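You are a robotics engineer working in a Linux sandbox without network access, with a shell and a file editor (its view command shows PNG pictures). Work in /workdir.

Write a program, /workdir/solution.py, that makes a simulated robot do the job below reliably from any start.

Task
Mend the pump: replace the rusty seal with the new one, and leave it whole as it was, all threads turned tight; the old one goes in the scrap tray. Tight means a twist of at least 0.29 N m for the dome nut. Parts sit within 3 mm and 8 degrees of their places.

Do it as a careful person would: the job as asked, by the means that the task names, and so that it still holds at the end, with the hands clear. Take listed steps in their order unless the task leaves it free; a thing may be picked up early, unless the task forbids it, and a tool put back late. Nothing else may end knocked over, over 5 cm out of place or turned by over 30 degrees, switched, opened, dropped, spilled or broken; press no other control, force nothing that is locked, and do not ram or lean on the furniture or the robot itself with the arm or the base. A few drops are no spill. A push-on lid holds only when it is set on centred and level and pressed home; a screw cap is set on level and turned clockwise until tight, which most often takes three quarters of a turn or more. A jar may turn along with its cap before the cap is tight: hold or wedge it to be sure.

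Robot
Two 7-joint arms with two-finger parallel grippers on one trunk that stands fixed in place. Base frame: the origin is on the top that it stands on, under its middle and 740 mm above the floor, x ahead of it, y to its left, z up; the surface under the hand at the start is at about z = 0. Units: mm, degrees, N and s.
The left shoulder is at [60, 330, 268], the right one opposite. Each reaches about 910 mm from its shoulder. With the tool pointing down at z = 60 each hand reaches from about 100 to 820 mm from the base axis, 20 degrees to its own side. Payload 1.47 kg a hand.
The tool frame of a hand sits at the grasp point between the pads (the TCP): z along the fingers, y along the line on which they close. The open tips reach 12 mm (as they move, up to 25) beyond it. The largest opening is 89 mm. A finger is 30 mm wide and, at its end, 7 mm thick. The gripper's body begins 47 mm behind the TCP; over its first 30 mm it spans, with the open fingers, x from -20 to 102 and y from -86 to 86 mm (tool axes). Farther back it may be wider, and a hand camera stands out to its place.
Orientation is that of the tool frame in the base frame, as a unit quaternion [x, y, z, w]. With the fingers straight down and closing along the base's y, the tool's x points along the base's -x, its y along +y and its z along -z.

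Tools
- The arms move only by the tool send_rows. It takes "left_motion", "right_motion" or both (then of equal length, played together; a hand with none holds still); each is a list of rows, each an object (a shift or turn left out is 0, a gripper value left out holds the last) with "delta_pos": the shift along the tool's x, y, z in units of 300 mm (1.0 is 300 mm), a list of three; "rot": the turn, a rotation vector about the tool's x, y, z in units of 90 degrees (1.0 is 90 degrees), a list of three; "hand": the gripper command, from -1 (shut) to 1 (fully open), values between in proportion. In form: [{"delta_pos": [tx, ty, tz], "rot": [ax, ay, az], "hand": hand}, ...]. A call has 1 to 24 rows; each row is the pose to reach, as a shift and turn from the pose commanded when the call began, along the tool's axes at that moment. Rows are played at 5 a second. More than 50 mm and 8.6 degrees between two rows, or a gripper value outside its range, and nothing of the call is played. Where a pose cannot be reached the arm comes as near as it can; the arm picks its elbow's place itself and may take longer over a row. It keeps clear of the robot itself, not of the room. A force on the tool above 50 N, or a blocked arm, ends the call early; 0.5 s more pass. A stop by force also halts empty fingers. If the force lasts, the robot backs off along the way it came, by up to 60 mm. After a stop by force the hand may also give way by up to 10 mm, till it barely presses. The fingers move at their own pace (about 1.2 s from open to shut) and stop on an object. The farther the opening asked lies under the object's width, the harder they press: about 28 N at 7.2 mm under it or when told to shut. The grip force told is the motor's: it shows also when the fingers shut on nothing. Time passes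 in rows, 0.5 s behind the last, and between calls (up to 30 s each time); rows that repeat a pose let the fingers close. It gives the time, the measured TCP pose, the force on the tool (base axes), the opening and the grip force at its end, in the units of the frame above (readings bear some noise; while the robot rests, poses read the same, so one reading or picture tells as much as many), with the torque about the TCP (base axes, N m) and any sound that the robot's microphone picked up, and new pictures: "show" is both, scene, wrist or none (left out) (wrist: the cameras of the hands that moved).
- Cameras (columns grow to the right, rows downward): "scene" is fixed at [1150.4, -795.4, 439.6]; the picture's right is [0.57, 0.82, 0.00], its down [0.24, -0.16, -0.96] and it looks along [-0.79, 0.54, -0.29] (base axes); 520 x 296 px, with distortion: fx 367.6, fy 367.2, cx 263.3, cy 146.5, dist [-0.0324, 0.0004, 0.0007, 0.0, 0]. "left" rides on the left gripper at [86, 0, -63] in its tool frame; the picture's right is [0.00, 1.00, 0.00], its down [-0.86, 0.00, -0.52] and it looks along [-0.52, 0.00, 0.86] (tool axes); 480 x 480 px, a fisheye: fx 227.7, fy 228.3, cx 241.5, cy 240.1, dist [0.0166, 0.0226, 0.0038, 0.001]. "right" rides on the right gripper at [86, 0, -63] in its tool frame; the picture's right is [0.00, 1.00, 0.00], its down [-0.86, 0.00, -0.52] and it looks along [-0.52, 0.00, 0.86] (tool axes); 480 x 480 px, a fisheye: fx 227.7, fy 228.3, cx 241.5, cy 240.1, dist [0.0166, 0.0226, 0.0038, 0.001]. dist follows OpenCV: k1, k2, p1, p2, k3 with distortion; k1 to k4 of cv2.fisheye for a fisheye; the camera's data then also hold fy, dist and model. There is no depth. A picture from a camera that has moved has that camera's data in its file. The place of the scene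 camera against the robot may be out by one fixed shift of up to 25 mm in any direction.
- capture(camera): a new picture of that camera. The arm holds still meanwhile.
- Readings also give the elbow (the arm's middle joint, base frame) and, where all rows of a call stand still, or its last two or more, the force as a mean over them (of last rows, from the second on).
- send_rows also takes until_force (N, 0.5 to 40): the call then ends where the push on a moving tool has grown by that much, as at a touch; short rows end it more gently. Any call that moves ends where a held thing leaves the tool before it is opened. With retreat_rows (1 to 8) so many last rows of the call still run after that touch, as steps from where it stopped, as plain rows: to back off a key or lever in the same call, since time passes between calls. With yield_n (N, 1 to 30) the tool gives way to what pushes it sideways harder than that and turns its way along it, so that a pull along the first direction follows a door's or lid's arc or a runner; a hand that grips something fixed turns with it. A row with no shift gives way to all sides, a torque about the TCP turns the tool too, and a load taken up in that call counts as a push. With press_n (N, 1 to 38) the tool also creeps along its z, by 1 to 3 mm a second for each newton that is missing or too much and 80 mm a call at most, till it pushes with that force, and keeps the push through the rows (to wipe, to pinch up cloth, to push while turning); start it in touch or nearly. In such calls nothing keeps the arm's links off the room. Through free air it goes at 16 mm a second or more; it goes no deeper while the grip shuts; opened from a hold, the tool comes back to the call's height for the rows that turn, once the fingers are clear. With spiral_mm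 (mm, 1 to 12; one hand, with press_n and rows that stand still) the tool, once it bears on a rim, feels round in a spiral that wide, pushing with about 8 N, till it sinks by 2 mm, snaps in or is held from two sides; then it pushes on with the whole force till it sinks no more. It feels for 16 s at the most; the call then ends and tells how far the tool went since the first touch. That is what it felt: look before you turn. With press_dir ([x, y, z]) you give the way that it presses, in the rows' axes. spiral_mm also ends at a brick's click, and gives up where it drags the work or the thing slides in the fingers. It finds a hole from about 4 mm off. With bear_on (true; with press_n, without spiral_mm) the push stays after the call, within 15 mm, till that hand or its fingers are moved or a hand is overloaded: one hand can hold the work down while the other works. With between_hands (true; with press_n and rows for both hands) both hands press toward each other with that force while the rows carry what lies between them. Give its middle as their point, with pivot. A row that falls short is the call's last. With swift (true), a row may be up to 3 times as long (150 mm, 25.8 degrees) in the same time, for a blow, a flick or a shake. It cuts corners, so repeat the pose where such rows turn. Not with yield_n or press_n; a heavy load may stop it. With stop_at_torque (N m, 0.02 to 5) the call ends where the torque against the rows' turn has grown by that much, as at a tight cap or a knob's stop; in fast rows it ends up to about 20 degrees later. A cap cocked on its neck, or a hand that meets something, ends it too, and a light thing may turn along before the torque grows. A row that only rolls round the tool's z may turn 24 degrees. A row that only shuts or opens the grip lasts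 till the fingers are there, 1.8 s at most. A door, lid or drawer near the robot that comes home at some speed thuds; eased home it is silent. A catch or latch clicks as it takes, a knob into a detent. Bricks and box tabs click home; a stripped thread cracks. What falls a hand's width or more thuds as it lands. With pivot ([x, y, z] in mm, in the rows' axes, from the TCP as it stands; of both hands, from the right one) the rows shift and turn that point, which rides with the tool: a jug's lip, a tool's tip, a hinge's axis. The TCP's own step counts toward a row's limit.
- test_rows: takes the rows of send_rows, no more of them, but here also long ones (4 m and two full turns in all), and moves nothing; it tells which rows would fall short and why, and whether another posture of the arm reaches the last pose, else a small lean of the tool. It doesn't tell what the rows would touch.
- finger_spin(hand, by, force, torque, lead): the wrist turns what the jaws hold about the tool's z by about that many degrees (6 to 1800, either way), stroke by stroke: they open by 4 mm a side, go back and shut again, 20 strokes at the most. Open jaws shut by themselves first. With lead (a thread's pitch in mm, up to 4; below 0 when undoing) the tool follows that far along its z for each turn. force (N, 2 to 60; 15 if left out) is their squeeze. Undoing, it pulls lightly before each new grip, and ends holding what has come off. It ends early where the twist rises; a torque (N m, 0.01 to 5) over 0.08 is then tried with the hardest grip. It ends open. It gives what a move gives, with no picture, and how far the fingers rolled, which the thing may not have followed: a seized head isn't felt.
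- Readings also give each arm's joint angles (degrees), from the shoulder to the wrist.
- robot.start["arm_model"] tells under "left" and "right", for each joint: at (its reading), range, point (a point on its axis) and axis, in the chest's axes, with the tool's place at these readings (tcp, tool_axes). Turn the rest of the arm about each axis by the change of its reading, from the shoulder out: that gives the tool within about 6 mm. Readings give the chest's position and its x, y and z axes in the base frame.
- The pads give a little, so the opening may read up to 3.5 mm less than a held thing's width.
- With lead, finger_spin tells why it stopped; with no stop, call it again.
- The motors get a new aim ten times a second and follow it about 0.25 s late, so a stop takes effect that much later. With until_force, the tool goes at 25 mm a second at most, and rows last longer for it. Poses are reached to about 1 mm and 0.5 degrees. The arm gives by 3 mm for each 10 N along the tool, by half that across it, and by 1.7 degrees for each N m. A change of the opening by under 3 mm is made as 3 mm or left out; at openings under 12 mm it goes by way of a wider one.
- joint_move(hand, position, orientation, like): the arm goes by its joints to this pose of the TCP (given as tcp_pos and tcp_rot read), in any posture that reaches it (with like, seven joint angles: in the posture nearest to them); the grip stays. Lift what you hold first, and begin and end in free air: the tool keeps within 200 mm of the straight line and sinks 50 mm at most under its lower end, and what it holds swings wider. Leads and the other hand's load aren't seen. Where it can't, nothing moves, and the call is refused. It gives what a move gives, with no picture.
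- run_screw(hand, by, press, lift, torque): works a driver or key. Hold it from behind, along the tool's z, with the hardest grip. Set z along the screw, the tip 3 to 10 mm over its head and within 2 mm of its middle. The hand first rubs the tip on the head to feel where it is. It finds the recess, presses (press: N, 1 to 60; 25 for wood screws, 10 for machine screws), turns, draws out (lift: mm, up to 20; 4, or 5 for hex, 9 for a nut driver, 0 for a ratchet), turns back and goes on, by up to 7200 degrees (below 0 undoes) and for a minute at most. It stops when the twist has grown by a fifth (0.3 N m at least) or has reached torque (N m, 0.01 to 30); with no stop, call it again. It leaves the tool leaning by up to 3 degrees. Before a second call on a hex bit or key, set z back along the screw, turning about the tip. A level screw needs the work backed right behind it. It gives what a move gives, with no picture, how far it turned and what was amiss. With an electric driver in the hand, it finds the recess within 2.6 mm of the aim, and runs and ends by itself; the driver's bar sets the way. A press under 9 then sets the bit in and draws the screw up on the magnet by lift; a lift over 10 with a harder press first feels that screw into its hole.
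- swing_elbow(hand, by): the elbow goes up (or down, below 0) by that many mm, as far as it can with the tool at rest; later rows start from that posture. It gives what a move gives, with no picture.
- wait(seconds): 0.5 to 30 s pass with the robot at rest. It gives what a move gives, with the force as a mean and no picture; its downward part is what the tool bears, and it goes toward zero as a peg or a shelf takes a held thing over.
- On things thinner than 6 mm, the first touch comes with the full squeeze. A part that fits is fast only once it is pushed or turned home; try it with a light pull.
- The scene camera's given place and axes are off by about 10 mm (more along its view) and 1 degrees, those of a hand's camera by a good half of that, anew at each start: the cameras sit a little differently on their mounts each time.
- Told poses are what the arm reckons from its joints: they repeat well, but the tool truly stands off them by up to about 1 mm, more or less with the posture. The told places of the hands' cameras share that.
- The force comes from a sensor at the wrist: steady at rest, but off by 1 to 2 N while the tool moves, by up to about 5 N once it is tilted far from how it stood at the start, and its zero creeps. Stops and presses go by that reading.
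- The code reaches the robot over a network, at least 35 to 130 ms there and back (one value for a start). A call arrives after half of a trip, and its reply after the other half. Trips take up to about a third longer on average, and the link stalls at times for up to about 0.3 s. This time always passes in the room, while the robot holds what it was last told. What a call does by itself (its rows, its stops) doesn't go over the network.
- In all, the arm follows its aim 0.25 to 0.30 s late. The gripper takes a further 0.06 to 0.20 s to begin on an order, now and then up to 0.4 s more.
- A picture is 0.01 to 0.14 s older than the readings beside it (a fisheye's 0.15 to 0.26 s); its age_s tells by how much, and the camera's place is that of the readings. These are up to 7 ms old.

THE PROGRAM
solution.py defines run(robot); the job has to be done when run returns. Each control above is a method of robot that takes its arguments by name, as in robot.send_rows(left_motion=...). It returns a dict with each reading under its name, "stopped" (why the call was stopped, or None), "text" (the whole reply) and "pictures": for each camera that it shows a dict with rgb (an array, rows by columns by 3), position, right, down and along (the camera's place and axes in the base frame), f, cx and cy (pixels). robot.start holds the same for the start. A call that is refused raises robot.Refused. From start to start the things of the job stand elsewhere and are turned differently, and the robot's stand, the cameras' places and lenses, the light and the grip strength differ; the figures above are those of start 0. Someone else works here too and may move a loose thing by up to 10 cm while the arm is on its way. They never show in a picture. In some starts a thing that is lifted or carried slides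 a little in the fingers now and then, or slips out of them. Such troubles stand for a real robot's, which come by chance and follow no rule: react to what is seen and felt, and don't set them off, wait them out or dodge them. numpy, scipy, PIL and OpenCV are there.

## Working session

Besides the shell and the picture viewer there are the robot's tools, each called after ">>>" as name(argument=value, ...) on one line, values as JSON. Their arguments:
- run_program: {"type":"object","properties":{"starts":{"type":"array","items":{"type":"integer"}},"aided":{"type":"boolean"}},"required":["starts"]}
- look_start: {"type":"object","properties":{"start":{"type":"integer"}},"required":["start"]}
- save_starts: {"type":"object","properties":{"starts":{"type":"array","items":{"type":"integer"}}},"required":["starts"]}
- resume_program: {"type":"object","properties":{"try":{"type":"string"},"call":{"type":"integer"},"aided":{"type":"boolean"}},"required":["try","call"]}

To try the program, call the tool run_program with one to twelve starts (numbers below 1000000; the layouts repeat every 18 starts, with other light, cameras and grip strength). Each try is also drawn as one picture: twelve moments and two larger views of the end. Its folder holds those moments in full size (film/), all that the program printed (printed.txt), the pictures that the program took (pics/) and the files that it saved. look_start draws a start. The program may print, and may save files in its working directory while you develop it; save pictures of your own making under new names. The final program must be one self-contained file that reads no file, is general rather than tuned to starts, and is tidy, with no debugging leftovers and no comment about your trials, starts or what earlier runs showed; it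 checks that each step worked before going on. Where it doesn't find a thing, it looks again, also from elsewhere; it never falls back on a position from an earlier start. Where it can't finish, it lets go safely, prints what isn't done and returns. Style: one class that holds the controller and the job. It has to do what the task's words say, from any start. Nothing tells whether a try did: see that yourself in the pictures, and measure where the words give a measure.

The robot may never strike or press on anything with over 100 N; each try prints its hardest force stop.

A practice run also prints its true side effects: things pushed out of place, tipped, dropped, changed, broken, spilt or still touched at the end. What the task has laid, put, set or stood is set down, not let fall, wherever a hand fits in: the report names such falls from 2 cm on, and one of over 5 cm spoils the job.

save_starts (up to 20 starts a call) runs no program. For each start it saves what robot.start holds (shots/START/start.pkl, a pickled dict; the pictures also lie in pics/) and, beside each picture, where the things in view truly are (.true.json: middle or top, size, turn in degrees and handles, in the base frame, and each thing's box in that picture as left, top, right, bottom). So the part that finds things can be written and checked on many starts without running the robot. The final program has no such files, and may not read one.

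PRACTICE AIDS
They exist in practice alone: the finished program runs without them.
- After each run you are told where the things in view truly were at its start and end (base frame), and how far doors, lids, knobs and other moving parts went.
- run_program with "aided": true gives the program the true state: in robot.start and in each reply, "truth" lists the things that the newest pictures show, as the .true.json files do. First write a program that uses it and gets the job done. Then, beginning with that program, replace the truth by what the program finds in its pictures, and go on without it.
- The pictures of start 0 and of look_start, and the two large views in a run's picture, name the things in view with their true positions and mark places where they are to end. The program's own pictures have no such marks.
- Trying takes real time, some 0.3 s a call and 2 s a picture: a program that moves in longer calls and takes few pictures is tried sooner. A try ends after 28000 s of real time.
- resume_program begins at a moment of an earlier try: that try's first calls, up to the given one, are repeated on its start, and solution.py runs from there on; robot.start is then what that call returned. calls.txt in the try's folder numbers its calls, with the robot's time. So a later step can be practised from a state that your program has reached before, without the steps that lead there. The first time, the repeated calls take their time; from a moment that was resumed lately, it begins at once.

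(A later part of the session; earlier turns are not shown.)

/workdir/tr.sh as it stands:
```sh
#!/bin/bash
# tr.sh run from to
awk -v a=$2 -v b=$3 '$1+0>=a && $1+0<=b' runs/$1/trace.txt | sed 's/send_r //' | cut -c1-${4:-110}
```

>>> run_program(starts=[19,21,24,26,27,29,30,33,34,35])

```text
start 19: the program ran to its end; ended at 1242 s after 527 calls; force stops 0; side effects: none; picture: runs/032_start19/film.png
truly, at the start (base frame, mm): new seal middle [319.0, 9.0, 9.0], turned -69.0 degrees; impeller middle [389.0, -247.0, 133.0], turned 135.0 degrees; dome nut middle [389.0, -247.0, 152.0], turned 135.0 degrees; rusty seal middle [389.0, -247.0, 115.0], turned 135.0 degrees; scrap tray top [537.0, -481.0, 4.0], turned 135.0 degrees; coolant pump middle [389.0, -247.0, 76.0], turned 135.0 degrees; spares board middle [198.0, -85.0, 6.0], turned 135.0 degrees; leaflet middle [405.0, -719.0, 133.0], turned 152.0 degrees; scrap tray middle [537.0, -481.0, 14.0], turned 135.0 degrees
truly, at the end (base frame, mm): new seal middle [389.0, -247.0, 115.0], turned -65.0 degrees; impeller middle [389.0, -247.0, 133.0], turned 134.0 degrees; dome nut middle [389.0, -247.0, 152.0], turned 64.0 degrees; rusty seal middle [537.0, -481.0, 13.0], turned 135.0 degrees; scrap tray top [537.0, -481.0, 4.0], turned 135.0 degrees; scrap tray middle [537.0, -481.0, 14.0], turned 135.0 degrees; coolant pump middle [389.0, -247.0, 76.0], turned 135.0 degrees; leaflet middle [405.0, -719.0, 133.0], turned 152.0 degrees; pump spanner middle [696.0, -314.0, 25.0], turned 118.0 degrees
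0 t0 STEP get_bearings
22 t54 axis [ 389.5 -247.6] yaw 44.9  seal [320.  10.] tray [ 533. -477.]
22 t54 STEP take_off dome nut
31 t69 proud dome nut -0.4 0.0
47 t96 axis [ 389.1 -247.5]
55 t104 wring 1 [0.31, 0.33, 0.04, 0.22, 0.05, 0.15, -0.02, 0.08] 17.1
63 t282 set_down dome nut [ 600. -346.] 158 0.0
79 t311 STEP take_off impeller
85 t320 proud impeller 0.1 0.0
106 t347 set_down impeller [ 370. -454.] 108 0.0
122 t375 STEP take_off rusty seal
128 t384 proud rusty seal 0.4 0.0
170 t437 set_down rusty seal [ 538. -482.] 135 0.0
192 t472 STEP press_on new seal
206 t494 locate new seal right [319.   9.   9.] [0. 0. 1.] 13.1 
284 t605 proud new seal 0.0 25
284 t605 STEP press_on impeller
295 t623 locate impeller right [ 368.5 -454.     9. ] [0. 0. 1.] 15.0 
   ! 296 the right forearm leant on something, up to 13 N
   ! 297 the right forearm leant on something, up to 13 N
   ! 298 the right forearm leant on something, up to 13 N
376 t741 proud impeller -0.2 25
376 t741 STEP screw_on dome nut
390 t761 locate dome nut right [ 600.5 -346.    10. ] [0. 0. 1.] 2.9 
Setback: the nut did not come to a stop
462 t1121 proud dome nut -0.1 0.0
494 t1208 proud dome nut 0.0 0.0
514 t1234 wring -1 [-0.04, 0.24, 0.43, 0.34, 0.34, 0.34, 0.29, 0.28] 18.8
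517 t1238 STEP let_go
518 t1239 STEP rest
The pump is mended.
elbow min -325 z 434 t 1241.6 calls 519 cpu 28

start 21: the program ran to its end; ended at 1162 s after 546 calls; force stops 0; side effects: none; picture: runs/032_start21/film.png
truly, at the start (base frame, mm): new seal middle [366.0, 30.0, 21.0], turned -177.0 degrees; impeller middle [389.0, -247.0, 133.0], turned 135.0 degrees; dome nut middle [389.0, -247.0, 152.0], turned 135.0 degrees; rusty seal middle [389.0, -247.0, 115.0], turned 135.0 degrees; scrap tray top [537.0, -481.0, 4.0], turned 135.0 degrees; leaflet middle [334.0, -604.0, 133.0], turned 123.0 degrees; coolant pump middle [389.0, -247.0, 76.0], turned 135.0 degrees; scrap tray middle [537.0, -481.0, 14.0], turned 135.0 degrees; spares board middle [294.0, -24.0, 6.0], turned 138.0 degrees; pump spanner middle [620.0, -366.0, 25.0], turned 134.0 degrees; spanner rest middle [620.0, -366.0, 11.0], turned 134.0 degrees
truly, at the end (base frame, mm): new seal middle [389.0, -247.0, 115.0], turned 114.0 degrees; impeller middle [389.0, -247.0, 133.0], turned 135.0 degrees; dome nut middle [389.0, -247.0, 152.0], turned 107.0 degrees; rusty seal middle [538.0, -481.0, 13.0], turned 135.0 degrees; scrap tray top [538.0, -481.0, 4.0], turned 135.0 degrees; leaflet middle [334.0, -604.0, 133.0], turned 123.0 degrees; scrap tray middle [538.0, -481.0, 14.0], turned 135.0 degrees; pump spanner middle [620.0, -366.0, 25.0], turned 134.0 degrees; coolant pump middle [389.0, -247.0, 76.0], turned 135.0 degrees; spanner rest middle [620.0, -366.0, 11.0], turned 134.0 degrees
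0 t0 STEP get_bearings
22 t54 axis [ 389.8 -247.2] yaw 44.5  seal [368.  32.] tray [ 532. -476.]
22 t54 STEP take_off dome nut
29 t67 proud dome nut -0.6 0.0
49 t98 axis [ 389.6 -247.7]
57 t107 wring 1 [0.11, 0.23, 0.23, 0.11, 0.04, 0.09, 0.1, 0.05] 17.1
64 t286 set_down dome nut [ 594. -658.] 158 0.0
81 t318 STEP take_off impeller
90 t330 proud impeller 0.7 0.0
113 t360 set_down impeller [184.  56.] 202 0.0
130 t390 STEP take_off rusty seal
138 t402 proud rusty seal 1.0 0.0
181 t456 set_down rusty seal [ 537.5 -482.5] 135 0.0
200 t488 STEP press_on new seal
214 t512 locate new seal right [367.5  29.5  19. ] [0. 0. 1.] 12.7 
214 t512 reach new seal [367.5  29.5  19. ] 259 0.0
227 t540 w 34.1 [366.9  28.8  52.8]
227 t540 set_down new seal [ 646. -610.] 104 0.0
244 t574 locate new seal right [ 647.5 -610.5    9. ] [0. 0. 1.] 12.9 
318 t682 proud new seal -0.3 25
318 t682 STEP press_on impeller
332 t702 locate impeller right [183.5  55.    9. ] [0. 0. 1.] 17.4 
413 t819 proud impeller -0.4 25
413 t819 STEP screw_on dome nut
427 t840 locate dome nut right [ 594. -659.   12.] [0. 0. 1.] 2.6 
489 t1115 proud dome nut 0.2 0.0
521 t1152 wring -1 [0.2, 0.29, 0.3, 0.3, 0.32, 0.27, 0.3, 0.23] 18.9
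526 t1159 STEP let_go
527 t1160 STEP rest
The pump is mended.
elbow min -312 z 370 t 1162.4 calls 528 cpu 34

start 24: the program ran to its end; ended at 1074 s after 527 calls; force stops 0; side effects: none; picture: runs/032_start24/film.png
truly, at the start (base frame, mm): new seal middle [351.0, -122.0, 9.0], turned -168.0 degrees; impeller middle [389.0, -247.0, 133.0], turned 135.0 degrees; dome nut middle [389.0, -247.0, 152.0], turned 135.0 degrees; rusty seal middle [389.0, -247.0, 115.0], turned 135.0 degrees; scrap tray top [537.0, -481.0, 4.0], turned 135.0 degrees; coolant pump middle [389.0, -247.0, 76.0], turned 135.0 degrees; leaflet middle [319.0, -596.0, 133.0], turned 144.0 degrees; spares board middle [198.0, -85.0, 6.0], turned 135.0 degrees; scrap tray middle [537.0, -481.0, 14.0], turned 135.0 degrees; pump spanner middle [649.0, -256.0, 25.0], turned 131.0 degrees
truly, at the end (base frame, mm): new seal middle [389.0, -248.0, 115.0], turned 103.0 degrees; impeller middle [389.0, -248.0, 133.0], turned 135.0 degrees; dome nut middle [389.0, -247.0, 152.0], turned 73.0 degrees; rusty seal middle [539.0, -482.0, 13.0], turned 135.0 degrees; scrap tray top [538.0, -481.0, 4.0], turned 135.0 degrees; leaflet middle [319.0, -596.0, 133.0], turned 144.0 degrees; scrap tray middle [538.0, -481.0, 14.0], turned 135.0 degrees; coolant pump middle [389.0, -247.0, 76.0], turned 135.0 degrees; pump spanner middle [649.0, -256.0, 25.0], turned 131.0 degrees; spanner rest middle [649.0, -256.0, 11.0], turned 131.0 degrees
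0 t0 STEP get_bearings
22 t53 axis [ 389.9 -247. ] yaw 44.9  seal [ 352. -118.] tray [ 534. -474.]
22 t53 STEP take_off dome nut
31 t68 proud dome nut 0.1 0.0
47 t94 axis [ 389.7 -246.9]
55 t102 wring 1 [0.25, 0.14, 0.31, 0.23, 0.21, 0.05, 0.09, 0.1] 17.2
62 t280 set_down dome nut [ 600. -344.] 159 0.0
80 t310 STEP take_off impeller
89 t322 proud impeller 0.7 0.0
112 t351 set_down impeller [ 662. -400.] 123 0.0
129 t379 STEP take_off rusty seal
137 t391 proud rusty seal 1.1 0.0
181 t444 set_down rusty seal [ 539.5 -481.5] 135 0.0
201 t476 STEP press_on new seal
212 t493 locate new seal right [ 352.  -121.5    9. ] [0. 0. 1.] 13.7 
212 t493 reach new seal [ 352.  -121.5    9. ] 276 0.0
225 t523 w 33.6 [ 351.8 -121.6   40.7]
225 t523 set_down new seal [374. -22.] 174 0.0
240 t551 locate new seal right [373.5 -22.    7. ] [0. 0. 1.] 15.8 
313 t653 proud new seal -0.4 25
313 t653 STEP press_on impeller
327 t673 locate impeller right [ 662.5 -400.5    9. ] [0. 0. 1.] 23.0 
406 t782 proud impeller -0.3 25
406 t782 STEP screw_on dome nut
420 t801 locate dome nut right [ 601.5 -343.    10. ] [0. 0. 1.] 3.8 
489 t1040 proud dome nut 0.0 0.0
511 t1064 wring -1 [0.16, 0.29, 0.27, 0.32, 0.27, 0.29, 0.3, 0.22] 18.8
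515 t1070 STEP let_go
516 t1071 STEP rest
The pump is mended.
elbow min -318 z 397 t 1073.9 calls 517 cpu 34

start 26: the program ran to its end; ended at 1085 s after 531 calls; force stops 0; side effects: none; picture: runs/032_start26/film.png
truly, at the start (base frame, mm): new seal middle [303.0, 52.0, 21.0], turned -41.0 degrees; impeller middle [389.0, -247.0, 133.0], turned 135.0 degrees; dome nut middle [389.0, -247.0, 152.0], turned 135.0 degrees; rusty seal middle [389.0, -247.0, 115.0], turned 135.0 degrees; scrap tray top [537.0, -481.0, 4.0], turned 135.0 degrees; leaflet middle [260.0, -650.0, 133.0], turned 128.0 degrees; coolant pump middle [389.0, -247.0, 76.0], turned 135.0 degrees; spares board middle [266.0, 8.0, 6.0], turned 130.0 degrees; scrap tray middle [537.0, -481.0, 14.0], turned 135.0 degrees
truly, at the end (base frame, mm): new seal middle [389.0, -247.0, 115.0], turned -51.0 degrees; impeller middle [389.0, -247.0, 133.0], turned 135.0 degrees; dome nut middle [389.0, -247.0, 152.0], turned 78.0 degrees; rusty seal middle [539.0, -482.0, 13.0], turned 135.0 degrees; scrap tray top [538.0, -481.0, 4.0], turned 135.0 degrees; scrap tray middle [538.0, -481.0, 14.0], turned 135.0 degrees; coolant pump middle [389.0, -247.0, 76.0], turned 135.0 degrees; pump spanner middle [688.0, -367.0, 25.0], turned 121.0 degrees; leaflet middle [260.0, -650.0, 133.0], turned 128.0 degrees; spanner rest middle [688.0, -367.0, 11.0], turned 121.0 degrees
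0 t0 STEP get_bearings
22 t53 axis [ 389.4 -247.2] yaw 44.9  seal [304.  54.] tray [ 533. -476.]
22 t53 STEP take_off dome nut
29 t65 proud dome nut -0.1 0.0
50 t95 axis [ 389.2 -247.1]
58 t102 wring 1 [0.31, 0.32, 0.27, 0.23, 0.04, -0.02, 0.04, 0.04] 17.3
66 t279 set_down dome nut [ 586. -350.] 158 0.0
82 t308 STEP take_off impeller
91 t320 proud impeller 0.3 0.0
115 t348 set_down impeller [ 510. -644.] 95 0.0
132 t379 STEP take_off rusty seal
141 t392 proud rusty seal 0.5 0.0
183 t441 set_down rusty seal [ 538.5 -481.5] 135 0.0
205 t474 STEP press_on new seal
218 t497 locate new seal right [303.  53.  21.] [0. 0. 1.] 12.2 
218 t497 reach new seal [303.  53.  21.] 198 0.0
232 t530 w 32.6 [303.4  52.8  52.3]
232 t530 set_down new seal [ 382. -458.] 108 0.0
   ! 235 the right forearm leant on something, up to 60 N stopped in row 4 (right hand): the arm was blocked (forearm on something outside); the commanded pose is now t
Setback: stopped in row 4 (right hand): the arm was blocked (forearm on something outside); the commanded pose is now the measured one
235 t539 set_down new seal [ 382. -458.] 108 0.0
   ! 236 the right forearm leant on something, up to 67 N stopped in row 6 (right hand): the arm was blocked (forearm on something outside); the commanded pose is now t
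Setback: stopped in row 6 (right hand): the arm was blocked (forearm on something outside); the commanded pose is now the measured one
236 t542 set_down new seal [ 382. -458.] 108 0.0
259 t579 locate new seal right [ 381.5 -458.     9. ] [0. 0. 1.] 11.5 
332 t678 proud new seal -0.4 25
332 t678 STEP press_on impeller
346 t699 locate impeller right [ 509.  -644.5    9. ] [0. 0. 1.] 19.1 
419 t804 proud impeller -0.3 25
419 t804 STEP screw_on dome nut
433 t822 locate dome nut right [ 586.5 -350.5   10. ] [0. 0. 1.] 3.7 
488 t1051 proud dome nut -0.1 0.0
512 t1077 wring -1 [0.37, 0.33, 0.33, 0.33, 0.3, 0.25, 0.26, 0.25] 19.2
515 t1082 STEP let_go
516 t1083 STEP rest
The pump is mended.
elbow min -344 z 446 t 1085.3 calls 517 cpu 34

start 27: the program ran to its end; ended at 1128 s after 541 calls; force stops 0; side effects: none; picture: runs/032_start27/film.png
truly, at the start (base frame, mm): new seal middle [284.0, 77.0, 21.0], turned -75.0 degrees; impeller middle [389.0, -247.0, 133.0], turned 135.0 degrees; dome nut middle [389.0, -247.0, 152.0], turned 135.0 degrees; rusty seal middle [389.0, -247.0, 115.0], turned 135.0 degrees; scrap tray top [537.0, -481.0, 4.0], turned 135.0 degrees; spares board middle [260.0, 10.0, 6.0], turned 113.0 degrees; coolant pump middle [389.0, -247.0, 76.0], turned 135.0 degrees; leaflet middle [321.0, -676.0, 133.0], turned 141.0 degrees; scrap tray middle [537.0, -481.0, 14.0], turned 135.0 degrees
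truly, at the end (base frame, mm): new seal middle [389.0, -248.0, 115.0], turned -79.0 degrees; impeller middle [389.0, -247.0, 133.0], turned 135.0 degrees; dome nut middle [389.0, -247.0, 152.0], turned 108.0 degrees; rusty seal middle [538.0, -481.0, 13.0], turned 135.0 degrees; scrap tray top [538.0, -481.0, 4.0], turned 135.0 degrees; scrap tray middle [538.0, -481.0, 14.0], turned 135.0 degrees; coolant pump middle [389.0, -247.0, 76.0], turned 135.0 degrees; pump spanner middle [627.0, -333.0, 25.0], turned 145.0 degrees; leaflet middle [321.0, -676.0, 133.0], turned 141.0 degrees; spanner rest middle [627.0, -333.0, 11.0], turned 145.0 degrees
0 t0 STEP get_bearings
22 t54 axis [ 389.7 -247.6] yaw 45.5  seal [276.  80.] tray [ 535.5 -475.5]
22 t54 STEP take_off dome nut
31 t69 proud dome nut 0.0 0.0
49 t98 axis [ 389.7 -247.5]
57 t107 wring 1 [0.29, 0.31, 0.26, 0.22, 0.08, 0.01, 0.01, 0.08] 17.2
62 t282 set_down dome nut [ 390. -456.] 159 0.0
78 t313 STEP take_off impeller
84 t322 proud impeller 0.7 0.0
104 t348 set_down impeller [ 576. -658.] 98 0.0
120 t379 STEP take_off rusty seal
126 t389 proud rusty seal 0.6 0.0
165 t439 set_down rusty seal [ 539. -482.] 135 0.0
187 t474 STEP press_on new seal
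200 t495 locate new seal right [284.   77.5  19. ] [0. 0. 1.] 12.8 
200 t495 reach new seal [284.   77.5  19. ] 191 0.0
213 t523 w 33.2 [283.9  77.3  53.1]
213 t523 set_down new seal [ 686. -454.] 119 0.0
230 t557 locate new seal right [ 686.  -455.5    7. ] [0. 0. 1.] 13.8 
301 t659 proud new seal 0.0 25
301 t659 STEP press_on impeller
312 t678 locate impeller right [ 575.  -658.5    9. ] [0. 0. 1.] 17.8 
   ! 397 stopped in row 2 (right hand): the held thing left the tool; the commanded pose is now the measured one
416 t821 proud impeller -0.4 25
416 t821 STEP screw_on dome nut
430 t841 locate dome nut right [ 390.5 -456.5   10. ] [0. 0. 1.] 2.8 
502 t1096 proud dome nut -0.1 0.0
522 t1120 wring -1 [0.34, 0.31, 0.32, 0.29, 0.28, 0.22, 0.26, 0.24] 19.2
525 t1124 STEP let_go
526 t1125 STEP rest
The pump is mended.
elbow min -302 z 428 t 1127.9 calls 527 cpu 34

start 29: the program ran to its end; ended at 1397 s after 680 calls; force stops 0; side effects: none; picture: runs/032_start29/film.png
truly, at the start (base frame, mm): new seal middle [374.0, -104.0, 9.0], turned 35.0 degrees; impeller middle [389.0, -247.0, 133.0], turned 135.0 degrees; dome nut middle [389.0, -247.0, 152.0], turned 135.0 degrees; rusty seal middle [389.0, -247.0, 115.0], turned 135.0 degrees; scrap tray top [537.0, -481.0, 4.0], turned 135.0 degrees; leaflet middle [318.0, -593.0, 133.0], turned 146.0 degrees; spares board middle [198.0, -85.0, 6.0], turned 135.0 degrees; coolant pump middle [389.0, -247.0, 76.0], turned 135.0 degrees; scrap tray middle [537.0, -481.0, 14.0], turned 135.0 degrees
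truly, at the end (base frame, mm): new seal middle [389.0, -247.0, 115.0], turned 39.0 degrees; impeller middle [389.0, -247.0, 133.0], turned 135.0 degrees; dome nut middle [389.0, -247.0, 152.0], turned 134.0 degrees; rusty seal middle [537.0, -482.0, 13.0], turned -14.0 degrees; scrap tray top [538.0, -481.0, 4.0], turned 135.0 degrees; leaflet middle [318.0, -593.0, 133.0], turned 146.0 degrees; scrap tray middle [538.0, -481.0, 14.0], turned 135.0 degrees; coolant pump middle [389.0, -247.0, 76.0], turned 135.0 degrees; pump spanner middle [573.0, -264.0, 25.0], turned 136.0 degrees; spanner rest middle [573.0, -264.0, 11.0], turned 136.0 degrees
he measured one
Setback: stopped in row 12 (right hand): the held thing left the tool; the commanded pose is now the measured one
101 t353 locate dome nut right [ 465.5 -292.     8.7] [ 0.7  0.6 -0.3] 3.9 
101 t353 reach dome nut [ 472.6 -299.     8.7] 135 0.0
115 t383 w 22.8 [ 472.5 -299.3   40.2]
115 t383 set_down dome nut [ 686. -430.] 21 0.0
130 t414 locate dome nut right [ 695.5 -428.5    6.7] [ 0.2 -0.9 -0.3] 3.5 
130 t414 reach dome nut [ 693.8 -418.7    6.7] 100 -25.0
142 t438 w 19.6 [ 695.3 -429.8   44.5]
142 t438 set_down dome nut [ 686. -430.] 121 50.0
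160 t468 locate dome nut right [ 681.  -421.5   10. ] [0. 0. 1.] 3.4 
160 t468 STEP take_off impeller
168 t486 proud impeller -0.3 0.0
188 t512 set_down impeller [340.   8.] 180 0.0
202 t537 STEP take_off rusty seal
208 t547 proud rusty seal 0.0 0.0
   ! 242 heard: thud stopped in row 10 (right hand): the held thing left the tool; the commanded pose is now the measured one
Setback: stopped in row 10 (right hand): the held thing left the tool; the commanded pose is now the measured one
263 t623 locate rusty seal right [ 481.4 -369.3    9. ] [ 0.  0. -1.] 11.5 
263 t623 reach rusty seal [ 481.4 -369.3    9. ] 125 0.0
273 t651 w 34.1 [ 481.3 -370.1   40. ]
273 t651 set_down rusty seal [ 600. -376.] 125 0.0
288 t677 locate rusty seal right [ 598. -375.    7.] [ 0.  0. -1.] 9.7 
310 t715 set_down rusty seal [ 536.5 -481.5] 135 0.0
329 t747 STEP press_on new seal
340 t764 locate new seal right [ 372.5 -104.     7. ] [0. 0. 1.] 13.4 
340 t764 reach new seal [ 372.5 -104.     7. ] 186 0.0
350 t790 w 32.8 [ 373.1 -104.5   40.3]
350 t790 set_down new seal [ 600. -376.] 125 0.0
366 t821 locate new seal right [ 599. -376.    7.] [0. 0. 1.] 14.3 
437 t921 proud new seal -0.1 25
437 t921 STEP press_on impeller
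451 t940 locate impeller right [338.    7.5   7. ] [0. 0. 1.] 15.8 
   ! 470 stopped in row 9 (right hand): the held thing left the tool; the commanded pose is now the measured one
Setback: stopped in row 9 (right hand): the held thing left the tool; the commanded pose is now the measured one
485 t1000 locate impeller right [336.4   5.3   7. ] [0. 0. 1.] 16.0 
562 t1112 proud impeller -0.6 25
562 t1112 STEP screw_on dome nut
574 t1129 locate dome nut right [ 680.5 -420.5    8. ] [0. 0. 1.] 3.6 
637 t1366 proud dome nut -0.1 0.0
657 t1388 wring -1 [0.22, 0.31, 0.3, 0.34, 0.26, 0.26, 0.3, 0.28] 18.9
661 t1393 STEP let_go
662 t1394 STEP rest
The pump is mended.
elbow min -311 z 376 t 1396.9 calls 663 cpu 73

start 30: the program ran to its end; ended at 1249 s after 579 calls; force stops 0; side effects: none; picture: runs/032_start30/film.png
truly, at the start (base frame, mm): new seal middle [252.0, -164.0, 15.0], turned -161.0 degrees; impeller middle [389.0, -247.0, 133.0], turned 135.0 degrees; dome nut middle [389.0, -247.0, 152.0], turned 135.0 degrees; rusty seal middle [389.0, -247.0, 115.0], turned 135.0 degrees; scrap tray top [537.0, -481.0, 4.0], turned 135.0 degrees; leaflet middle [334.0, -588.0, 133.0], turned 140.0 degrees; coolant pump middle [389.0, -247.0, 76.0], turned 135.0 degrees; scrap tray middle [537.0, -481.0, 14.0], turned 135.0 degrees; pump spanner middle [573.0, -349.0, 25.0], turned 145.0 degrees; spanner rest middle [573.0, -349.0, 11.0], turned 145.0 degrees; spares board middle [165.0, -126.0, 6.0], turned 136.0 degrees
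truly, at the end (base frame, mm): new seal middle [389.0, -247.0, 115.0], turned 164.0 degrees; impeller middle [389.0, -247.0, 133.0], turned 134.0 degrees; dome nut middle [389.0, -247.0, 152.0], turned 7.0 degrees; rusty seal middle [537.0, -482.0, 13.0], turned 135.0 degrees; scrap tray top [538.0, -481.0, 4.0], turned 135.0 degrees; leaflet middle [334.0, -588.0, 133.0], turned 140.0 degrees; pump spanner middle [573.0, -349.0, 25.0], turned 145.0 degrees; scrap tray middle [538.0, -481.0, 14.0], turned 135.0 degrees; spanner rest middle [573.0, -349.0, 11.0], turned 145.0 degrees; coolant pump middle [389.0, -247.0, 76.0], turned 135.0 degrees
0 t0 STEP get_bearings
22 t53 axis [ 389.1 -247.9] yaw 45.2  seal [ 254. -166.] tray [ 534.5 -475.5]
22 t53 STEP take_off dome nut
29 t65 proud dome nut -0.4 0.0
51 t96 axis [ 388.9 -247.4]
59 t103 wring 1 [0.3, 0.33, 0.16, 0.18, 0.12, 0.07, 0.03, 0.04] 17.2
64 t274 set_down dome nut [276.  -6.] 186 0.0
   ! 67 stopped in row 7 (right hand): the held thing left the tool; the commanded pose is now the measured one
Setback: stopped in row 7 (right hand): the held thing left the tool; the commanded pose is now the measured one
86 t311 locate dome nut right [286.8 -75.8  10. ] [0. 0. 1.] 4.0 
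86 t311 reach dome nut [286.8 -75.8  10. ] 208 0.0
99 t337 w 19.1 [286.1 -76.9  40.8]
99 t337 set_down dome nut [276.  -6.] 186 0.0
114 t360 locate dome nut right [277.5  -5.   10. ] [0. 0. 1.] 4.2 
114 t360 STEP take_off impeller
121 t377 proud impeller 0.3 0.0
147 t408 set_down impeller [328. -58.] 175 0.0
160 t432 STEP take_off rusty seal
167 t442 proud rusty seal 0.1 0.0
211 t494 set_down rusty seal [ 538. -482.] 135 0.0
232 t526 STEP press_on new seal
257 t573 locate new seal left [ 253.  -163.5   18.3] [ 0.3 -0.4  0.9] 12.7 
257 t573 reach new seal [ 253.  -163.5   18.3] 151 0.0
267 t598 w 34.4 [ 253.8 -163.3   51.9]
267 t598 set_down new seal [218.  52.] 120 0.0
284 t631 locate new seal right [214.5  57.    9. ] [0. 0. 1.] 13.7 
361 t733 proud new seal 0.1 25
361 t733 STEP press_on impeller
372 t749 locate impeller right [328.5 -58.5   9. ] [0. 0. 1.] 13.0 
459 t866 proud impeller 0.0 25
459 t866 STEP screw_on dome nut
471 t883 locate dome nut right [277.5  -5.   10. ] [0. 0. 1.] 4.3 
543 t1214 proud dome nut 0.0 0.0
567 t1241 wring -1 [0.26, 0.39, 0.39, 0.36, 0.32, 0.3, 0.29, 0.27] 18.9
571 t1246 STEP let_go
572 t1247 STEP rest
The pump is mended.
elbow min -296 z 402 t 1249.3 calls 573 cpu 43

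start 33: the program ran to its end; ended at 1230 s after 525 calls; force stops 0; side effects: none; picture: runs/032_start33/film.png
truly, at the start (base frame, mm): new seal middle [345.0, -41.0, 9.0], turned -152.0 degrees; impeller middle [389.0, -247.0, 133.0], turned 135.0 degrees; dome nut middle [389.0, -247.0, 152.0], turned 135.0 degrees; rusty seal middle [389.0, -247.0, 115.0], turned 135.0 degrees; scrap tray top [537.0, -481.0, 4.0], turned 135.0 degrees; leaflet middle [377.0, -641.0, 133.0], turned 140.0 degrees; coolant pump middle [389.0, -247.0, 76.0], turned 135.0 degrees; spares board middle [198.0, -85.0, 6.0], turned 135.0 degrees
truly, at the end (base frame, mm): new seal middle [389.0, -247.0, 115.0], turned -148.0 degrees; impeller middle [389.0, -247.0, 133.0], turned 135.0 degrees; dome nut middle [389.0, -247.0, 152.0], turned 63.0 degrees; rusty seal middle [537.0, -482.0, 13.0], turned 135.0 degrees; scrap tray top [538.0, -481.0, 4.0], turned 135.0 degrees; leaflet middle [377.0, -641.0, 133.0], turned 140.0 degrees; scrap tray middle [538.0, -481.0, 14.0], turned 135.0 degrees; coolant pump middle [389.0, -247.0, 76.0], turned 135.0 degrees; pump spanner middle [608.0, -296.0, 25.0], turned 134.0 degrees; spanner rest middle [608.0, -296.0, 11.0], turned 134.0 degrees
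0 t0 STEP get_bearings
22 t55 axis [ 387.9 -248.3] yaw 45.2  seal [342. -40.] tray [ 532.5 -476.5]
22 t55 STEP take_off dome nut
31 t70 proud dome nut -0.3 0.0
57 t107 axis [ 388.6 -247.9]
65 t116 wring 1 [0.18, 0.17, 0.05, 0.21, 0.11, 0.13, -0.01, 0.02] 17.3
70 t292 set_down dome nut [ 572. -352.] 158 0.0
86 t323 STEP take_off impeller
92 t332 proud impeller 0.3 0.0
113 t359 set_down impeller [300.  44.] 187 0.0
   ! 115 stopped in row 1 (right hand): the held thing left the tool; the commanded pose is now the measured one
Setback: stopped in row 1 (right hand): the held thing left the tool; the commanded pose is now the measured one
130 t390 locate impeller right [300.5  39.    9. ] [0. 0. 1.] 14.7 
130 t390 STEP take_off rusty seal
139 t417 proud rusty seal 0.7 0.0
180 t468 set_down rusty seal [ 536.5 -482.5] 135 0.0
202 t503 STEP press_on new seal
215 t523 locate new seal right [345. -42.   9.] [0. 0. 1.] 13.9 
215 t523 reach new seal [345. -42.   9.] 175 0.0
225 t550 w 33.3 [344.4 -42.4  40.8]
225 t550 set_down new seal [ 634. -408.] 122 0.0
241 t581 locate new seal right [ 633.5 -409.5    9. ] [0. 0. 1.] 14.8 
315 t686 proud new seal -0.4 25
315 t686 STEP press_on impeller
326 t703 locate impeller right [300.5  39.    9. ] [0. 0. 1.] 16.2 
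407 t822 proud impeller -0.2 25
407 t822 STEP screw_on dome nut
418 t838 locate dome nut right [ 572.5 -352.5   10. ] [0. 0. 1.] 3.3 
483 t1188 proud dome nut 0.2 0.0
509 t1220 wring -1 [0.24, 0.36, 0.37, 0.32, 0.3, 0.27, 0.3, 0.28] 18.7
513 t1226 STEP let_go
514 t1227 STEP rest
The pump is mended.
elbow min -298 z 468 t 1230.0 calls 515 cpu 45

start 34: the program ran to its end; ended at 1232 s after 628 calls; force stops 0; side effects: none; picture: runs/032_start34/film.png
truly, at the start (base frame, mm): new seal middle [326.0, -35.0, 9.0], turned -175.0 degrees; impeller middle [389.0, -247.0, 133.0], turned 135.0 degrees; dome nut middle [389.0, -247.0, 152.0], turned 135.0 degrees; rusty seal middle [389.0, -247.0, 115.0], turned 135.0 degrees; scrap tray top [537.0, -481.0, 4.0], turned 135.0 degrees; leaflet middle [320.0, -619.0, 133.0], turned 152.0 degrees; scrap tray middle [537.0, -481.0, 14.0], turned 135.0 degrees; coolant pump middle [389.0, -247.0, 76.0], turned 135.0 degrees
truly, at the end (base frame, mm): new seal middle [389.0, -247.0, 115.0], turned 176.0 degrees; impeller middle [389.0, -247.0, 133.0], turned 135.0 degrees; dome nut middle [389.0, -247.0, 152.0], turned 75.0 degrees; rusty seal middle [538.0, -481.0, 13.0], turned 135.0 degrees; scrap tray top [538.0, -481.0, 4.0], turned 135.0 degrees; leaflet middle [320.0, -619.0, 133.0], turned 152.0 degrees; scrap tray middle [538.0, -481.0, 14.0], turned 135.0 degrees; coolant pump middle [389.0, -247.0, 76.0], turned 135.0 degrees; pump spanner middle [646.0, -321.0, 25.0], turned 98.0 degrees; spanner rest middle [646.0, -321.0, 11.0], turned 98.0 degrees
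0 t0 STEP get_bearings
22 t53 axis [ 389.2 -247.4] yaw 45.4  seal [324. -36.] tray [ 535. -475.]
22 t53 STEP take_off dome nut
30 t67 proud dome nut -0.4 0.0
51 t97 axis [ 389.2 -247.2]
59 t105 wring 1 [0.01, 0.11, -0.01, -0.03, 0.12, 0.01, 0.05, 0.02] 17.2
69 t284 set_down dome nut [ 588. -336.] 159 0.0
85 t313 STEP take_off impeller
94 t325 proud impeller 0.3 0.0
116 t352 set_down impeller [406. -38.] 170 0.0
   ! 117 stopped in row 1 (right hand): the held thing left the tool; the commanded pose is now the measured one
Setback: stopped in row 1 (right hand): the held thing left the tool; the commanded pose is now the measured one
128 t365 proud impeller 12.1 0.0
153 t398 set_down impeller [406. -38.] 170 0.0
167 t423 STEP take_off rusty seal
176 t436 proud rusty seal 0.6 0.0
219 t487 set_down rusty seal [ 538. -481.] 135 0.0
241 t522 STEP press_on new seal
255 t542 locate new seal right [326.  -34.5   9. ] [0. 0. 1.] 14.2 
255 t542 reach new seal [326.  -34.5   9. ] 198 0.0
268 t570 w 34.0 [326.4 -35.1  41.5]
268 t570 set_down new seal [324.   6.] 182 0.0
283 t593 locate new seal right [324.   6.   9.] [0. 0. 1.] 14.8 
363 t701 proud new seal -0.1 25
363 t701 STEP press_on impeller
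377 t720 locate impeller right [406.5 -39.    7. ] [0. 0. 1.] 16.3 
   ! 391 stopped in row 10 (right hand): the held thing left the tool; the commanded pose is now the measured one
Setback: stopped in row 10 (right hand): the held thing left the tool; the commanded pose is now the measured one
407 t776 locate impeller right [413.3 -37.8   7. ] [0. 0. 1.] 16.0 
   ! 423 stopped in row 9 (right hand): the held thing left the tool; the commanded pose is now the measured one
Setback: stopped in row 9 (right hand): the held thing left the tool; the commanded pose is now the measured one
436 t829 locate impeller right [415. -37.   7.] [0. 0. 1.] 16.8 
522 t945 proud impeller 0.0 25
522 t945 STEP screw_on dome nut
534 t962 locate dome nut right [ 588.5 -336.    10. ] [0. 0. 1.] 3.4 
597 t1208 proud dome nut 0.4 0.0
612 t1225 wring -1 [0.3, 0.35, 0.29, 0.32, 0.23, 0.3, 0.26, 0.28] 18.9
615 t1229 STEP let_go
616 t1230 STEP rest
The pump is mended.
elbow min -325 z 401 t 1232.4 calls 617 cpu 53

start 35: the program ran to its end; ended at 1067 s after 497 calls; force stops 0; side effects: none; picture: runs/032_start35/film.png
truly, at the start (base frame, mm): new seal middle [223.0, 26.0, 21.0], turned -165.0 degrees; impeller middle [389.0, -247.0, 133.0], turned 135.0 degrees; dome nut middle [389.0, -247.0, 152.0], turned 135.0 degrees; rusty seal middle [389.0, -247.0, 115.0], turned 135.0 degrees; scrap tray top [537.0, -481.0, 4.0], turned 135.0 degrees; coolant pump middle [389.0, -247.0, 76.0], turned 135.0 degrees; spares board middle [216.0, -29.0, 6.0], turned 115.0 degrees; leaflet middle [359.0, -631.0, 133.0], turned 139.0 degrees; scrap tray middle [537.0, -481.0, 14.0], turned 135.0 degrees
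truly, at the end (base frame, mm): new seal middle [389.0, -247.0, 115.0], turned -158.0 degrees; impeller middle [389.0, -247.0, 133.0], turned 135.0 degrees; dome nut middle [389.0, -247.0, 152.0], turned 106.0 degrees; rusty seal middle [538.0, -481.0, 13.0], turned 135.0 degrees; scrap tray top [538.0, -481.0, 4.0], turned 135.0 degrees; leaflet middle [359.0, -631.0, 133.0], turned 139.0 degrees; scrap tray middle [538.0, -481.0, 14.0], turned 135.0 degrees; coolant pump middle [389.0, -247.0, 76.0], turned 135.0 degrees; pump spanner middle [648.0, -317.0, 25.0], turned 164.0 degrees; spanner rest middle [648.0, -317.0, 11.0], turned 164.0 degrees
0 t0 STEP get_bearings
22 t53 axis [ 389.1 -247. ] yaw 45.0  seal [222.  28.] tray [ 532.5 -474.5]
22 t53 STEP take_off dome nut
32 t69 proud dome nut -0.5 0.0
51 t98 axis [ 389.  -247.5]
59 t106 wring 1 [0.12, 0.34, 0.28, 0.03, 0.18, 0.14, 0.05, 0.08] 17.1
66 t280 set_down dome nut [ 680. -426.] 161 0.0
83 t310 STEP take_off impeller
92 t321 proud impeller 0.3 0.0
113 t347 set_down impeller [400. -32.] 171 0.0
129 t374 STEP take_off rusty seal
135 t383 proud rusty seal 0.3 0.0
174 t430 set_down rusty seal [ 538. -481.] 135 0.0
196 t464 STEP press_on new seal
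207 t482 locate new seal right [223.5  26.5  21. ] [0. 0. 1.] 14.1 
207 t482 reach new seal [223.5  26.5  21. ] 185 0.0
217 t505 w 33.4 [223.3  26.   52.5]
217 t505 set_down new seal [ 622. -392.] 124 0.0
233 t538 locate new seal right [ 622. -393.    9.] [0. 0. 1.] 14.6 
299 t632 proud new seal -0.1 25
299 t632 STEP press_on impeller
310 t648 locate impeller right [399.5 -32.    9. ] [0. 0. 1.] 17.2 
379 t746 proud impeller -0.6 25
379 t746 STEP screw_on dome nut
390 t762 locate dome nut right [ 680.  -425.5   10. ] [0. 0. 1.] 3.9 
457 t1032 proud dome nut 0.3 0.0
480 t1060 wring -1 [0.34, 0.34, 0.33, 0.32, 0.26, 0.27, 0.26, 0.22] 19.4
483 t1064 STEP let_go
484 t1065 STEP rest
The pump is mended.
elbow min -303 z 386 t 1067.5 calls 485 cpu 33
```

```bash
cd /workdir; ./tr.sh 032_start26 226 262 150 | grep -v '^#'; echo; ./tr.sh 032_start19 286 305 150; echo;  ./tr.sh 032_start19 100 112 150
```

```text
226 521.7 r [303.7, 53.3, 38.5] y198 F [0.0, 0.2, 0.4] Tz 0.0 w 56.0 e-73/532 l-0 
227 522.7 r [302.2, 52.7, 38.3] y198 F [-0.1, -0.1, 0.6] Tz 0.0 w 56.0 e-73/532 l-0 
228 523.7 r [303.6, 53.2, 37.3] y198 F [0.0, 0.1, 0.7] Tz -0.01 w 56.0 e-72/531 l-0 
229 525.2 r [303.6, 53.0, 37.2] y198 F [-0.1, 0.1, 0.7] Tz 0.0 w 56.0 e-72/532 l-0 
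230 527.0 r [303.6, 53.0, 37.2] y198 F [0.0, 0.1, 0.8] Tz 0.0 w 32.6 e-72/532 l-0 
231 528.2 r [303.2, 52.8, 52.4] y198 F [0.2, 0.2, 0.3] Tz 0.0 w 32.6 e-82/537 l-0 
232 529.8 r [303.4, 52.8, 52.3] y198 F [-0.2, 0.0, 0.0] Tz 0.0 w 32.6 e-81/537 l-0 
233 531.3 r [302.8, 53.7, 80.3] y198 F [0.1, -0.2, 0.4] Tz 0.0 w 32.6 e-96/545 l0 
234 536.7 r [348.3, -249.6, 200.6] y145 F [0.3, 0.1, -0.1] Tz 0.0 w 32.6 e-341/517 l0 
235 538.9 r [365.7, -288.4, 202.1] y138 F [0.0, -0.1, 0.1] Tz 0.01 w 32.6 e-344/517 l0 U the right forearm leant on something, up to 60 N stopped in r
236 541.6 r [370.6, -325.8, 198.3] y132 F [-0.3, 0.3, 0.1] Tz 0.01 w 32.6 e-339/525 l0 U the right forearm leant on something, up to 67 N stopped in r
237 544.7 r [381.7, -458.6, 112.4] y108 F [0.0, 0.0, 0.3] Tz 0.01 w 32.6 e-287/548 l0 
238 546.9 r [382.0, -458.5, 52.7] y108 F [-0.2, -0.2, 0.5] Tz 0.01 w 32.6 e-216/560 l0 
239 548.6 r [381.9, -458.1, 35.6] y108 F [-0.2, 0.2, 0.3] Tz 0.01 w 32.6 e-153/560 l0 U
240 549.7 r [382.0, -458.3, 35.3] y108 F [0.0, -0.3, 0.6] Tz 0.01 w 32.6 e-151/560 l0 U
241 550.5 r [381.9, -458.1, 36.1] y108 F [0.0, 0.1, 0.1] Tz 0.01 w 32.6 e-154/560 l0 
242 551.9 r [381.4, -458.3, 35.8] y108 F [-0.1, 0.1, 0.8] Tz 0.01 w 46.1 e-151/560 l-0 
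243 553.5 r [382.1, -458.0, 71.3] y108 F [-0.2, 0.1, 0.8] Tz 0.0 w 46.1 e-253/555 l-0 
244 554.6 r [382.3, -458.5, 112.6] y108 F [0.2, 0.2, 0.5] Tz 0.01 w 46.1 e-293/546 l-0 
245 555.4 r [382.1, -458.6, 112.2] y108 F [0.2, 0.1, 0.6] Tz 0.01 w 46.1 e-292/546 l-0 
246 557.8 r [389.1, -245.9, 198.9] y144 F [-0.2, 0.1, 0.3] Tz 0.01 w 17.3 e-293/543 l0 
247 558.8 r [389.0, -246.3, 198.8] y144 F [-0.1, -0.1, 0.8] Tz 0.01 w 17.3 e-293/543 l0 
248 559.8 r [388.4, -246.1, 193.8] y144 F [0.2, 0.1, 1.0] Tz 0.01 w 17.3 e-291/543 l0 
249 560.8 r [389.3, -247.6, 195.3] y144 F [-0.1, -0.1, 0.8] Tz 0.0 w 17.3 e-294/542 l0 
250 561.7 r [389.8, -246.5, 195.3] y144 F [-0.2, -0.2, 0.8] Tz 0.0 w 17.3 e-293/543 l0 
251 562.7 r [388.8, -247.3, 195.0] y144 F [-0.2, -0.2, 0.7] Tz 0.0 w 17.3 e-294/542 l0 
252 566.1 r [389.0, -247.3, 141.2] y144 F [0.1, -0.3, 0.8] Tz 0.01 w 17.3 e-266/551 l0 
253 568.3 r [389.6, -247.1, 199.9] y144 F [0.0, 0.1, 0.6] Tz 0.01 w 17.3 e-294/542 l0 
254 572.3 r [382.2, -458.5, 111.7] y64 F [0.1, -0.1, 0.8] Tz 0.01 w 88.3 e-267/555 l0 
255 573.3 r [382.3, -458.1, 111.9] y64 F [0.2, -0.1, 0.7] Tz 0.0 w 88.3 e-267/555 l0 
257 577.8 r [381.5, -457.5, 113.2] y153 F [-0.1, 0.1, 0.7] Tz 0.0 w 88.3 e-321/532 l-0 
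258 578.7 r [381.3, -457.5, 113.0] y153 F [0.1, 0.1, 0.4] Tz 0.0 w 88.3 e-321/532 l-0 
260 587.1 r [382.3, -458.1, 113.0] y153 F [0.1, 0.1, 0.9] Tz -0.01 w 55.7 e-320/532 l-0 
261 588.1 r [382.3, -458.1, 113.0] y153 F [0.1, 0.1, 0.8] Tz -0.01 w 55.7 e-320/532 l-0 
262 592.4 r [381.6, -458.0, 37.5] y153 F [0.1, 0.1, 1.1] Tz 0.01 w 55.7 e-255/546 l-0 

286 606.8 r [389.3, -247.5, 199.1] y144 F [0.1, 0.1, 0.0] Tz 0.0 w 17.1 e-288/547 l-0 
287 607.9 r [389.1, -247.4, 194.7] y144 F [-0.1, 0.3, -0.4] Tz 0.0 w 17.1 e-286/548 l-0 
288 610.4 r [389.4, -247.6, 159.4] y144 F [0.6, 0.1, -0.1] Tz 0.0 w 17.1 e-270/552 l-0 
289 612.2 r [389.5, -247.3, 199.8] y144 F [0.3, 0.2, -0.5] Tz 0.0 w 17.1 e-288/547 l-0 
290 616.3 r [369.5, -454.5, 116.4] y63 F [0.4, 0.3, -0.1] Tz 0.0 w 88.4 e-271/555 l0 
291 617.4 r [369.5, -454.2, 116.6] y63 F [0.4, 0.3, 0.0] Tz 0.0 w 88.4 e-271/555 l0 
293 622.0 r [370.1, -454.6, 116.5] y153 F [0.5, 0.4, -0.1] Tz 0.0 w 88.4 e-321/534 l-0 
294 623.0 r [370.1, -454.5, 116.5] y153 F [0.5, 0.3, -0.2] Tz 0.0 w 88.4 e-321/534 l-0 
296 634.5 r [368.6, -453.8, 116.5] y153 F [0.3, 0.0, -0.2] Tz 0.0 w 79.5 e-322/534 l-0  the right forearm leant on something, up to 13 N
297 635.6 r [368.6, -453.8, 116.5] y153 F [0.5, 0.1, -0.2] Tz 0.0 w 79.5 e-322/534 l-0  the right forearm leant on something, up to 13 N
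298 640.3 r [367.9, -454.1, 34.8] y153 F [0.2, -0.1, -0.1] Tz 0.01 w 79.5 e-236/555 l0  the right forearm leant on something, up to 13 N
299 642.2 r [368.2, -453.4, 15.8] y153 F [-0.1, -0.1, 2.0] Tz 0.01 w 79.5 e-225/551 l0 U
300 643.3 r [368.7, -453.4, 15.7] y153 F [-0.5, -0.2, 2.9] Tz 0.05 w 80.0 e-226/551 l0 U
301 644.4 r [368.0, -454.8, 22.6] y153 F [0.2, -0.3, -0.5] Tz 0.0 w 79.5 e-223/554 l-0 
302 645.4 r [368.6, -453.7, 23.2] y153 F [0.2, 0.0, -0.2] Tz 0.0 w 79.5 e-226/554 l-0 
303 647.1 r [368.6, -453.8, 23.2] y153 F [0.0, 0.1, -0.4] Tz 0.0 w 79.5 e-226/554 l-0 
304 648.7 r [368.6, -453.8, 23.2] y153 F [-0.1, -0.1, 0.0] Tz -0.01 w 58.0 e-226/553 l-0 
305 650.6 r [368.6, -453.8, 23.2] y153 F [0.0, 0.1, -0.6] Tz 0.0 w 67.6 e-226/553 l-0 

100 339.1 r [389.4, -247.4, 148.2] y135 F [-1.6, -1.9, -20.2] Tz 0.0 w 56.0 e-267/552 l-0 
101 340.1 r [389.7, -247.3, 150.1] y135 F [-2.0, -0.6, -20.6] Tz 0.0 w 56.0 e-269/551 l0 
102 341.2 r [389.5, -247.3, 151.4] y135 F [-2.2, -0.8, -20.9] Tz -0.01 w 56.0 e-269/551 l0 
103 342.2 r [389.7, -247.2, 154.4] y135 F [-4.0, -1.9, -17.8] Tz -0.01 w 56.0 e-271/551 l0 
104 343.2 r [390.5, -247.7, 161.9] y135 F [-6.6, -5.5, -4.6] Tz 0.0 w 56.0 e-276/549 l0 
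105 344.3 r [391.1, -247.8, 164.5] y135 F [-4.5, -4.2, -4.0] Tz 0.01 w 56.0 e-277/549 l0 
106 347.0 r [391.1, -247.8, 199.9] y135 F [0.1, 0.5, -2.4] Tz 0.0 w 56.0 e-293/543 l0 
107 351.2 r [368.8, -453.4, 116.4] y108 F [0.4, 0.5, -2.0] Tz 0.01 w 56.0 e-316/537 l-0 
108 353.6 r [368.8, -454.1, 49.5] y108 F [0.1, 0.5, -2.0] Tz 0.01 w 56.0 e-245/556 l-0 
109 356.0 r [369.8, -453.6, 22.0] y108 F [1.2, 0.3, -0.2] Tz 0.01 w 56.0 e-206/556 l0 U
110 357.1 r [369.7, -453.6, 22.0] y108 F [-1.0, 0.3, 1.5] Tz 0.01 w 56.0 e-206/556 l0 U
111 357.9 r [368.6, -453.9, 22.7] y108 F [0.2, 0.4, -2.1] Tz 0.0 w 56.0 e-205/557 l-0 
112 359.4 r [369.5, -453.4, 22.5] y108 F [0.3, 0.5, -0.5] Tz 0.0 w 69.6 e-205/557 l-0 
```

```bash
cd /workdir && ./tr.sh 032_start19 436 500 260 | grep -E 'finger|^4(6[0-9])' | cut -c1-300; grep finger runs/032_start30/trace.txt | cut -c1-330
```

```text
439 880.0 finger r [388.9, -247.7, 173.0] y54 F [0.5, 0.0, 0.1] Tz 0.0 w 29.6 e-228/558 l-1  fingers rolled: 720.0 strokes: 5
441 932.2 finger r [389.4, -247.7, 169.2] y54 F [0.3, 0.2, 0.0] Tz 0.01 w 30.4 e-182/545 l-0  fingers rolled: 720.0 strokes: 5
446 987.4 finger r [388.4, -247.9, 166.5] y54 F [0.5, 0.3, -0.1] Tz 0.01 w 29.3 e-198/551 l-0  fingers rolled: 720.0 strokes: 5
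448 1046.8 finger r [389.4, -246.9, 166.9] y56 F [0.6, 0.2, -0.2] Tz 0.0 w 29.3 e-201/553 l0  fingers rolled: 720.0 strokes: 5
453 1107.5 finger r [389.3, -247.5, 166.9] y58 F [0.8, 0.3, 0.0] Tz 0.0 w 28.7 e-190/549 l0  fingers rolled: 720.0 strokes: 5
460 1118.6 r [389.9, -247.4, 185.8] y144 F [0.6, 0.3, 0.7] Tz 0.0 w 0.0 e-221/556 l0 U
461 1119.8 r [389.6, -247.6, 185.8] y144 F [0.6, 0.5, 0.7] Tz 0.0 w 0.0 e-221/556 l0 U
462 1120.9 r [389.3, -247.9, 199.9] y144 F [1.0, 0.0, -0.5] Tz 0.0 w 0.0 e-225/554 l0 
463 1122.0 r [389.0, -247.5, 199.8] y135 F [0.8, 0.2, -0.4] Tz 0.01 w 42.0 e-224/553 l0 
464 1123.0 r [388.9, -247.4, 199.7] y135 F [0.8, 0.1, -0.4] Tz 0.0 w 42.0 e-224/553 l0 
465 1124.1 r [388.6, -247.3, 194.9] y135 F [1.1, 0.2, 0.1] Tz 0.0 w 42.0 e-222/554 l0 
466 1125.1 r [388.7, -247.4, 195.1] y135 F [0.8, 0.4, 0.0] Tz 0.0 w 42.0 e-223/553 l0 
467 1127.2 r [389.3, -247.2, 168.9] y135 F [0.8, 0.2, -0.3] Tz 0.01 w 42.0 e-214/557 l0 
468 1128.3 r [389.3, -247.3, 169.2] y135 F [0.7, 0.1, -0.3] Tz 0.0 w 42.0 e-215/557 l0 
469 1129.3 r [388.6, -247.7, 167.8] y135 F [1.0, 0.3, -0.2] Tz 0.01 w 42.0 e-215/557 l0 
483 1195.1 finger r [389.6, -247.3, 167.1] y169 F [1.1, 0.3, 0.0] Tz 0.0 w 26.7 e-213/557 l0 U fingers rolled: 364.0 strokes: 6 stopped: the twist at the wrist rose to the torque asked for
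60 154.5 finger r [389.2, -247.3, 171.1] y331 F [0.1, -0.3, -0.5] Tz 0.01 w 26.5 e-248/560 l0  fingers rolled: -720.0 strokes: 5
62 215.3 finger r [389.2, -247.3, 173.5] y332 F [0.0, -0.1, -0.2] Tz 0.0 w 26.5 e-286/544 l-0  fingers rolled: -720.0 strokes: 5
64 274.3 finger r [389.2, -247.7, 181.6] y332 F [-0.1, -0.1, -0.5] Tz 0.01 w 16.8 e-288/543 l1 U fingers rolled: -720.0 strokes: 5 stopped: it has come off its thread and is still held
521 997.5 finger r [389.2, -247.9, 173.4] y54 F [0.2, -0.1, -0.5] Tz 0.03 w 26.5 e-184/545 l-0  fingers rolled: 720.0 strokes: 5
526 1051.8 finger r [388.7, -247.7, 170.4] y54 F [-0.2, -0.5, -0.3] Tz 0.03 w 26.5 e-196/550 l1  fingers rolled: 720.0 strokes: 5
528 1103.3 finger r [388.8, -247.7, 167.5] y54 F [0.0, 0.1, -0.8] Tz 0.02 w 26.5 e-197/552 l0  fingers rolled: 720.0 strokes: 5
530 1166.8 finger r [388.9, -247.6, 167.2] y78 F [0.2, 0.1, -0.3] Tz 0.03 w 30.0 e-208/555 l-0  fingers rolled: 539.0 strokes: 7
532 1202.1 finger r [388.8, -247.4, 166.8] y163 F [-0.4, -0.5, -0.5] Tz 0.02 w 27.5 e-225/560 l-0 U fingers rolled: 143.0 strokes: 4 stopped: the twist at the wrist rose to the torque asked for
```

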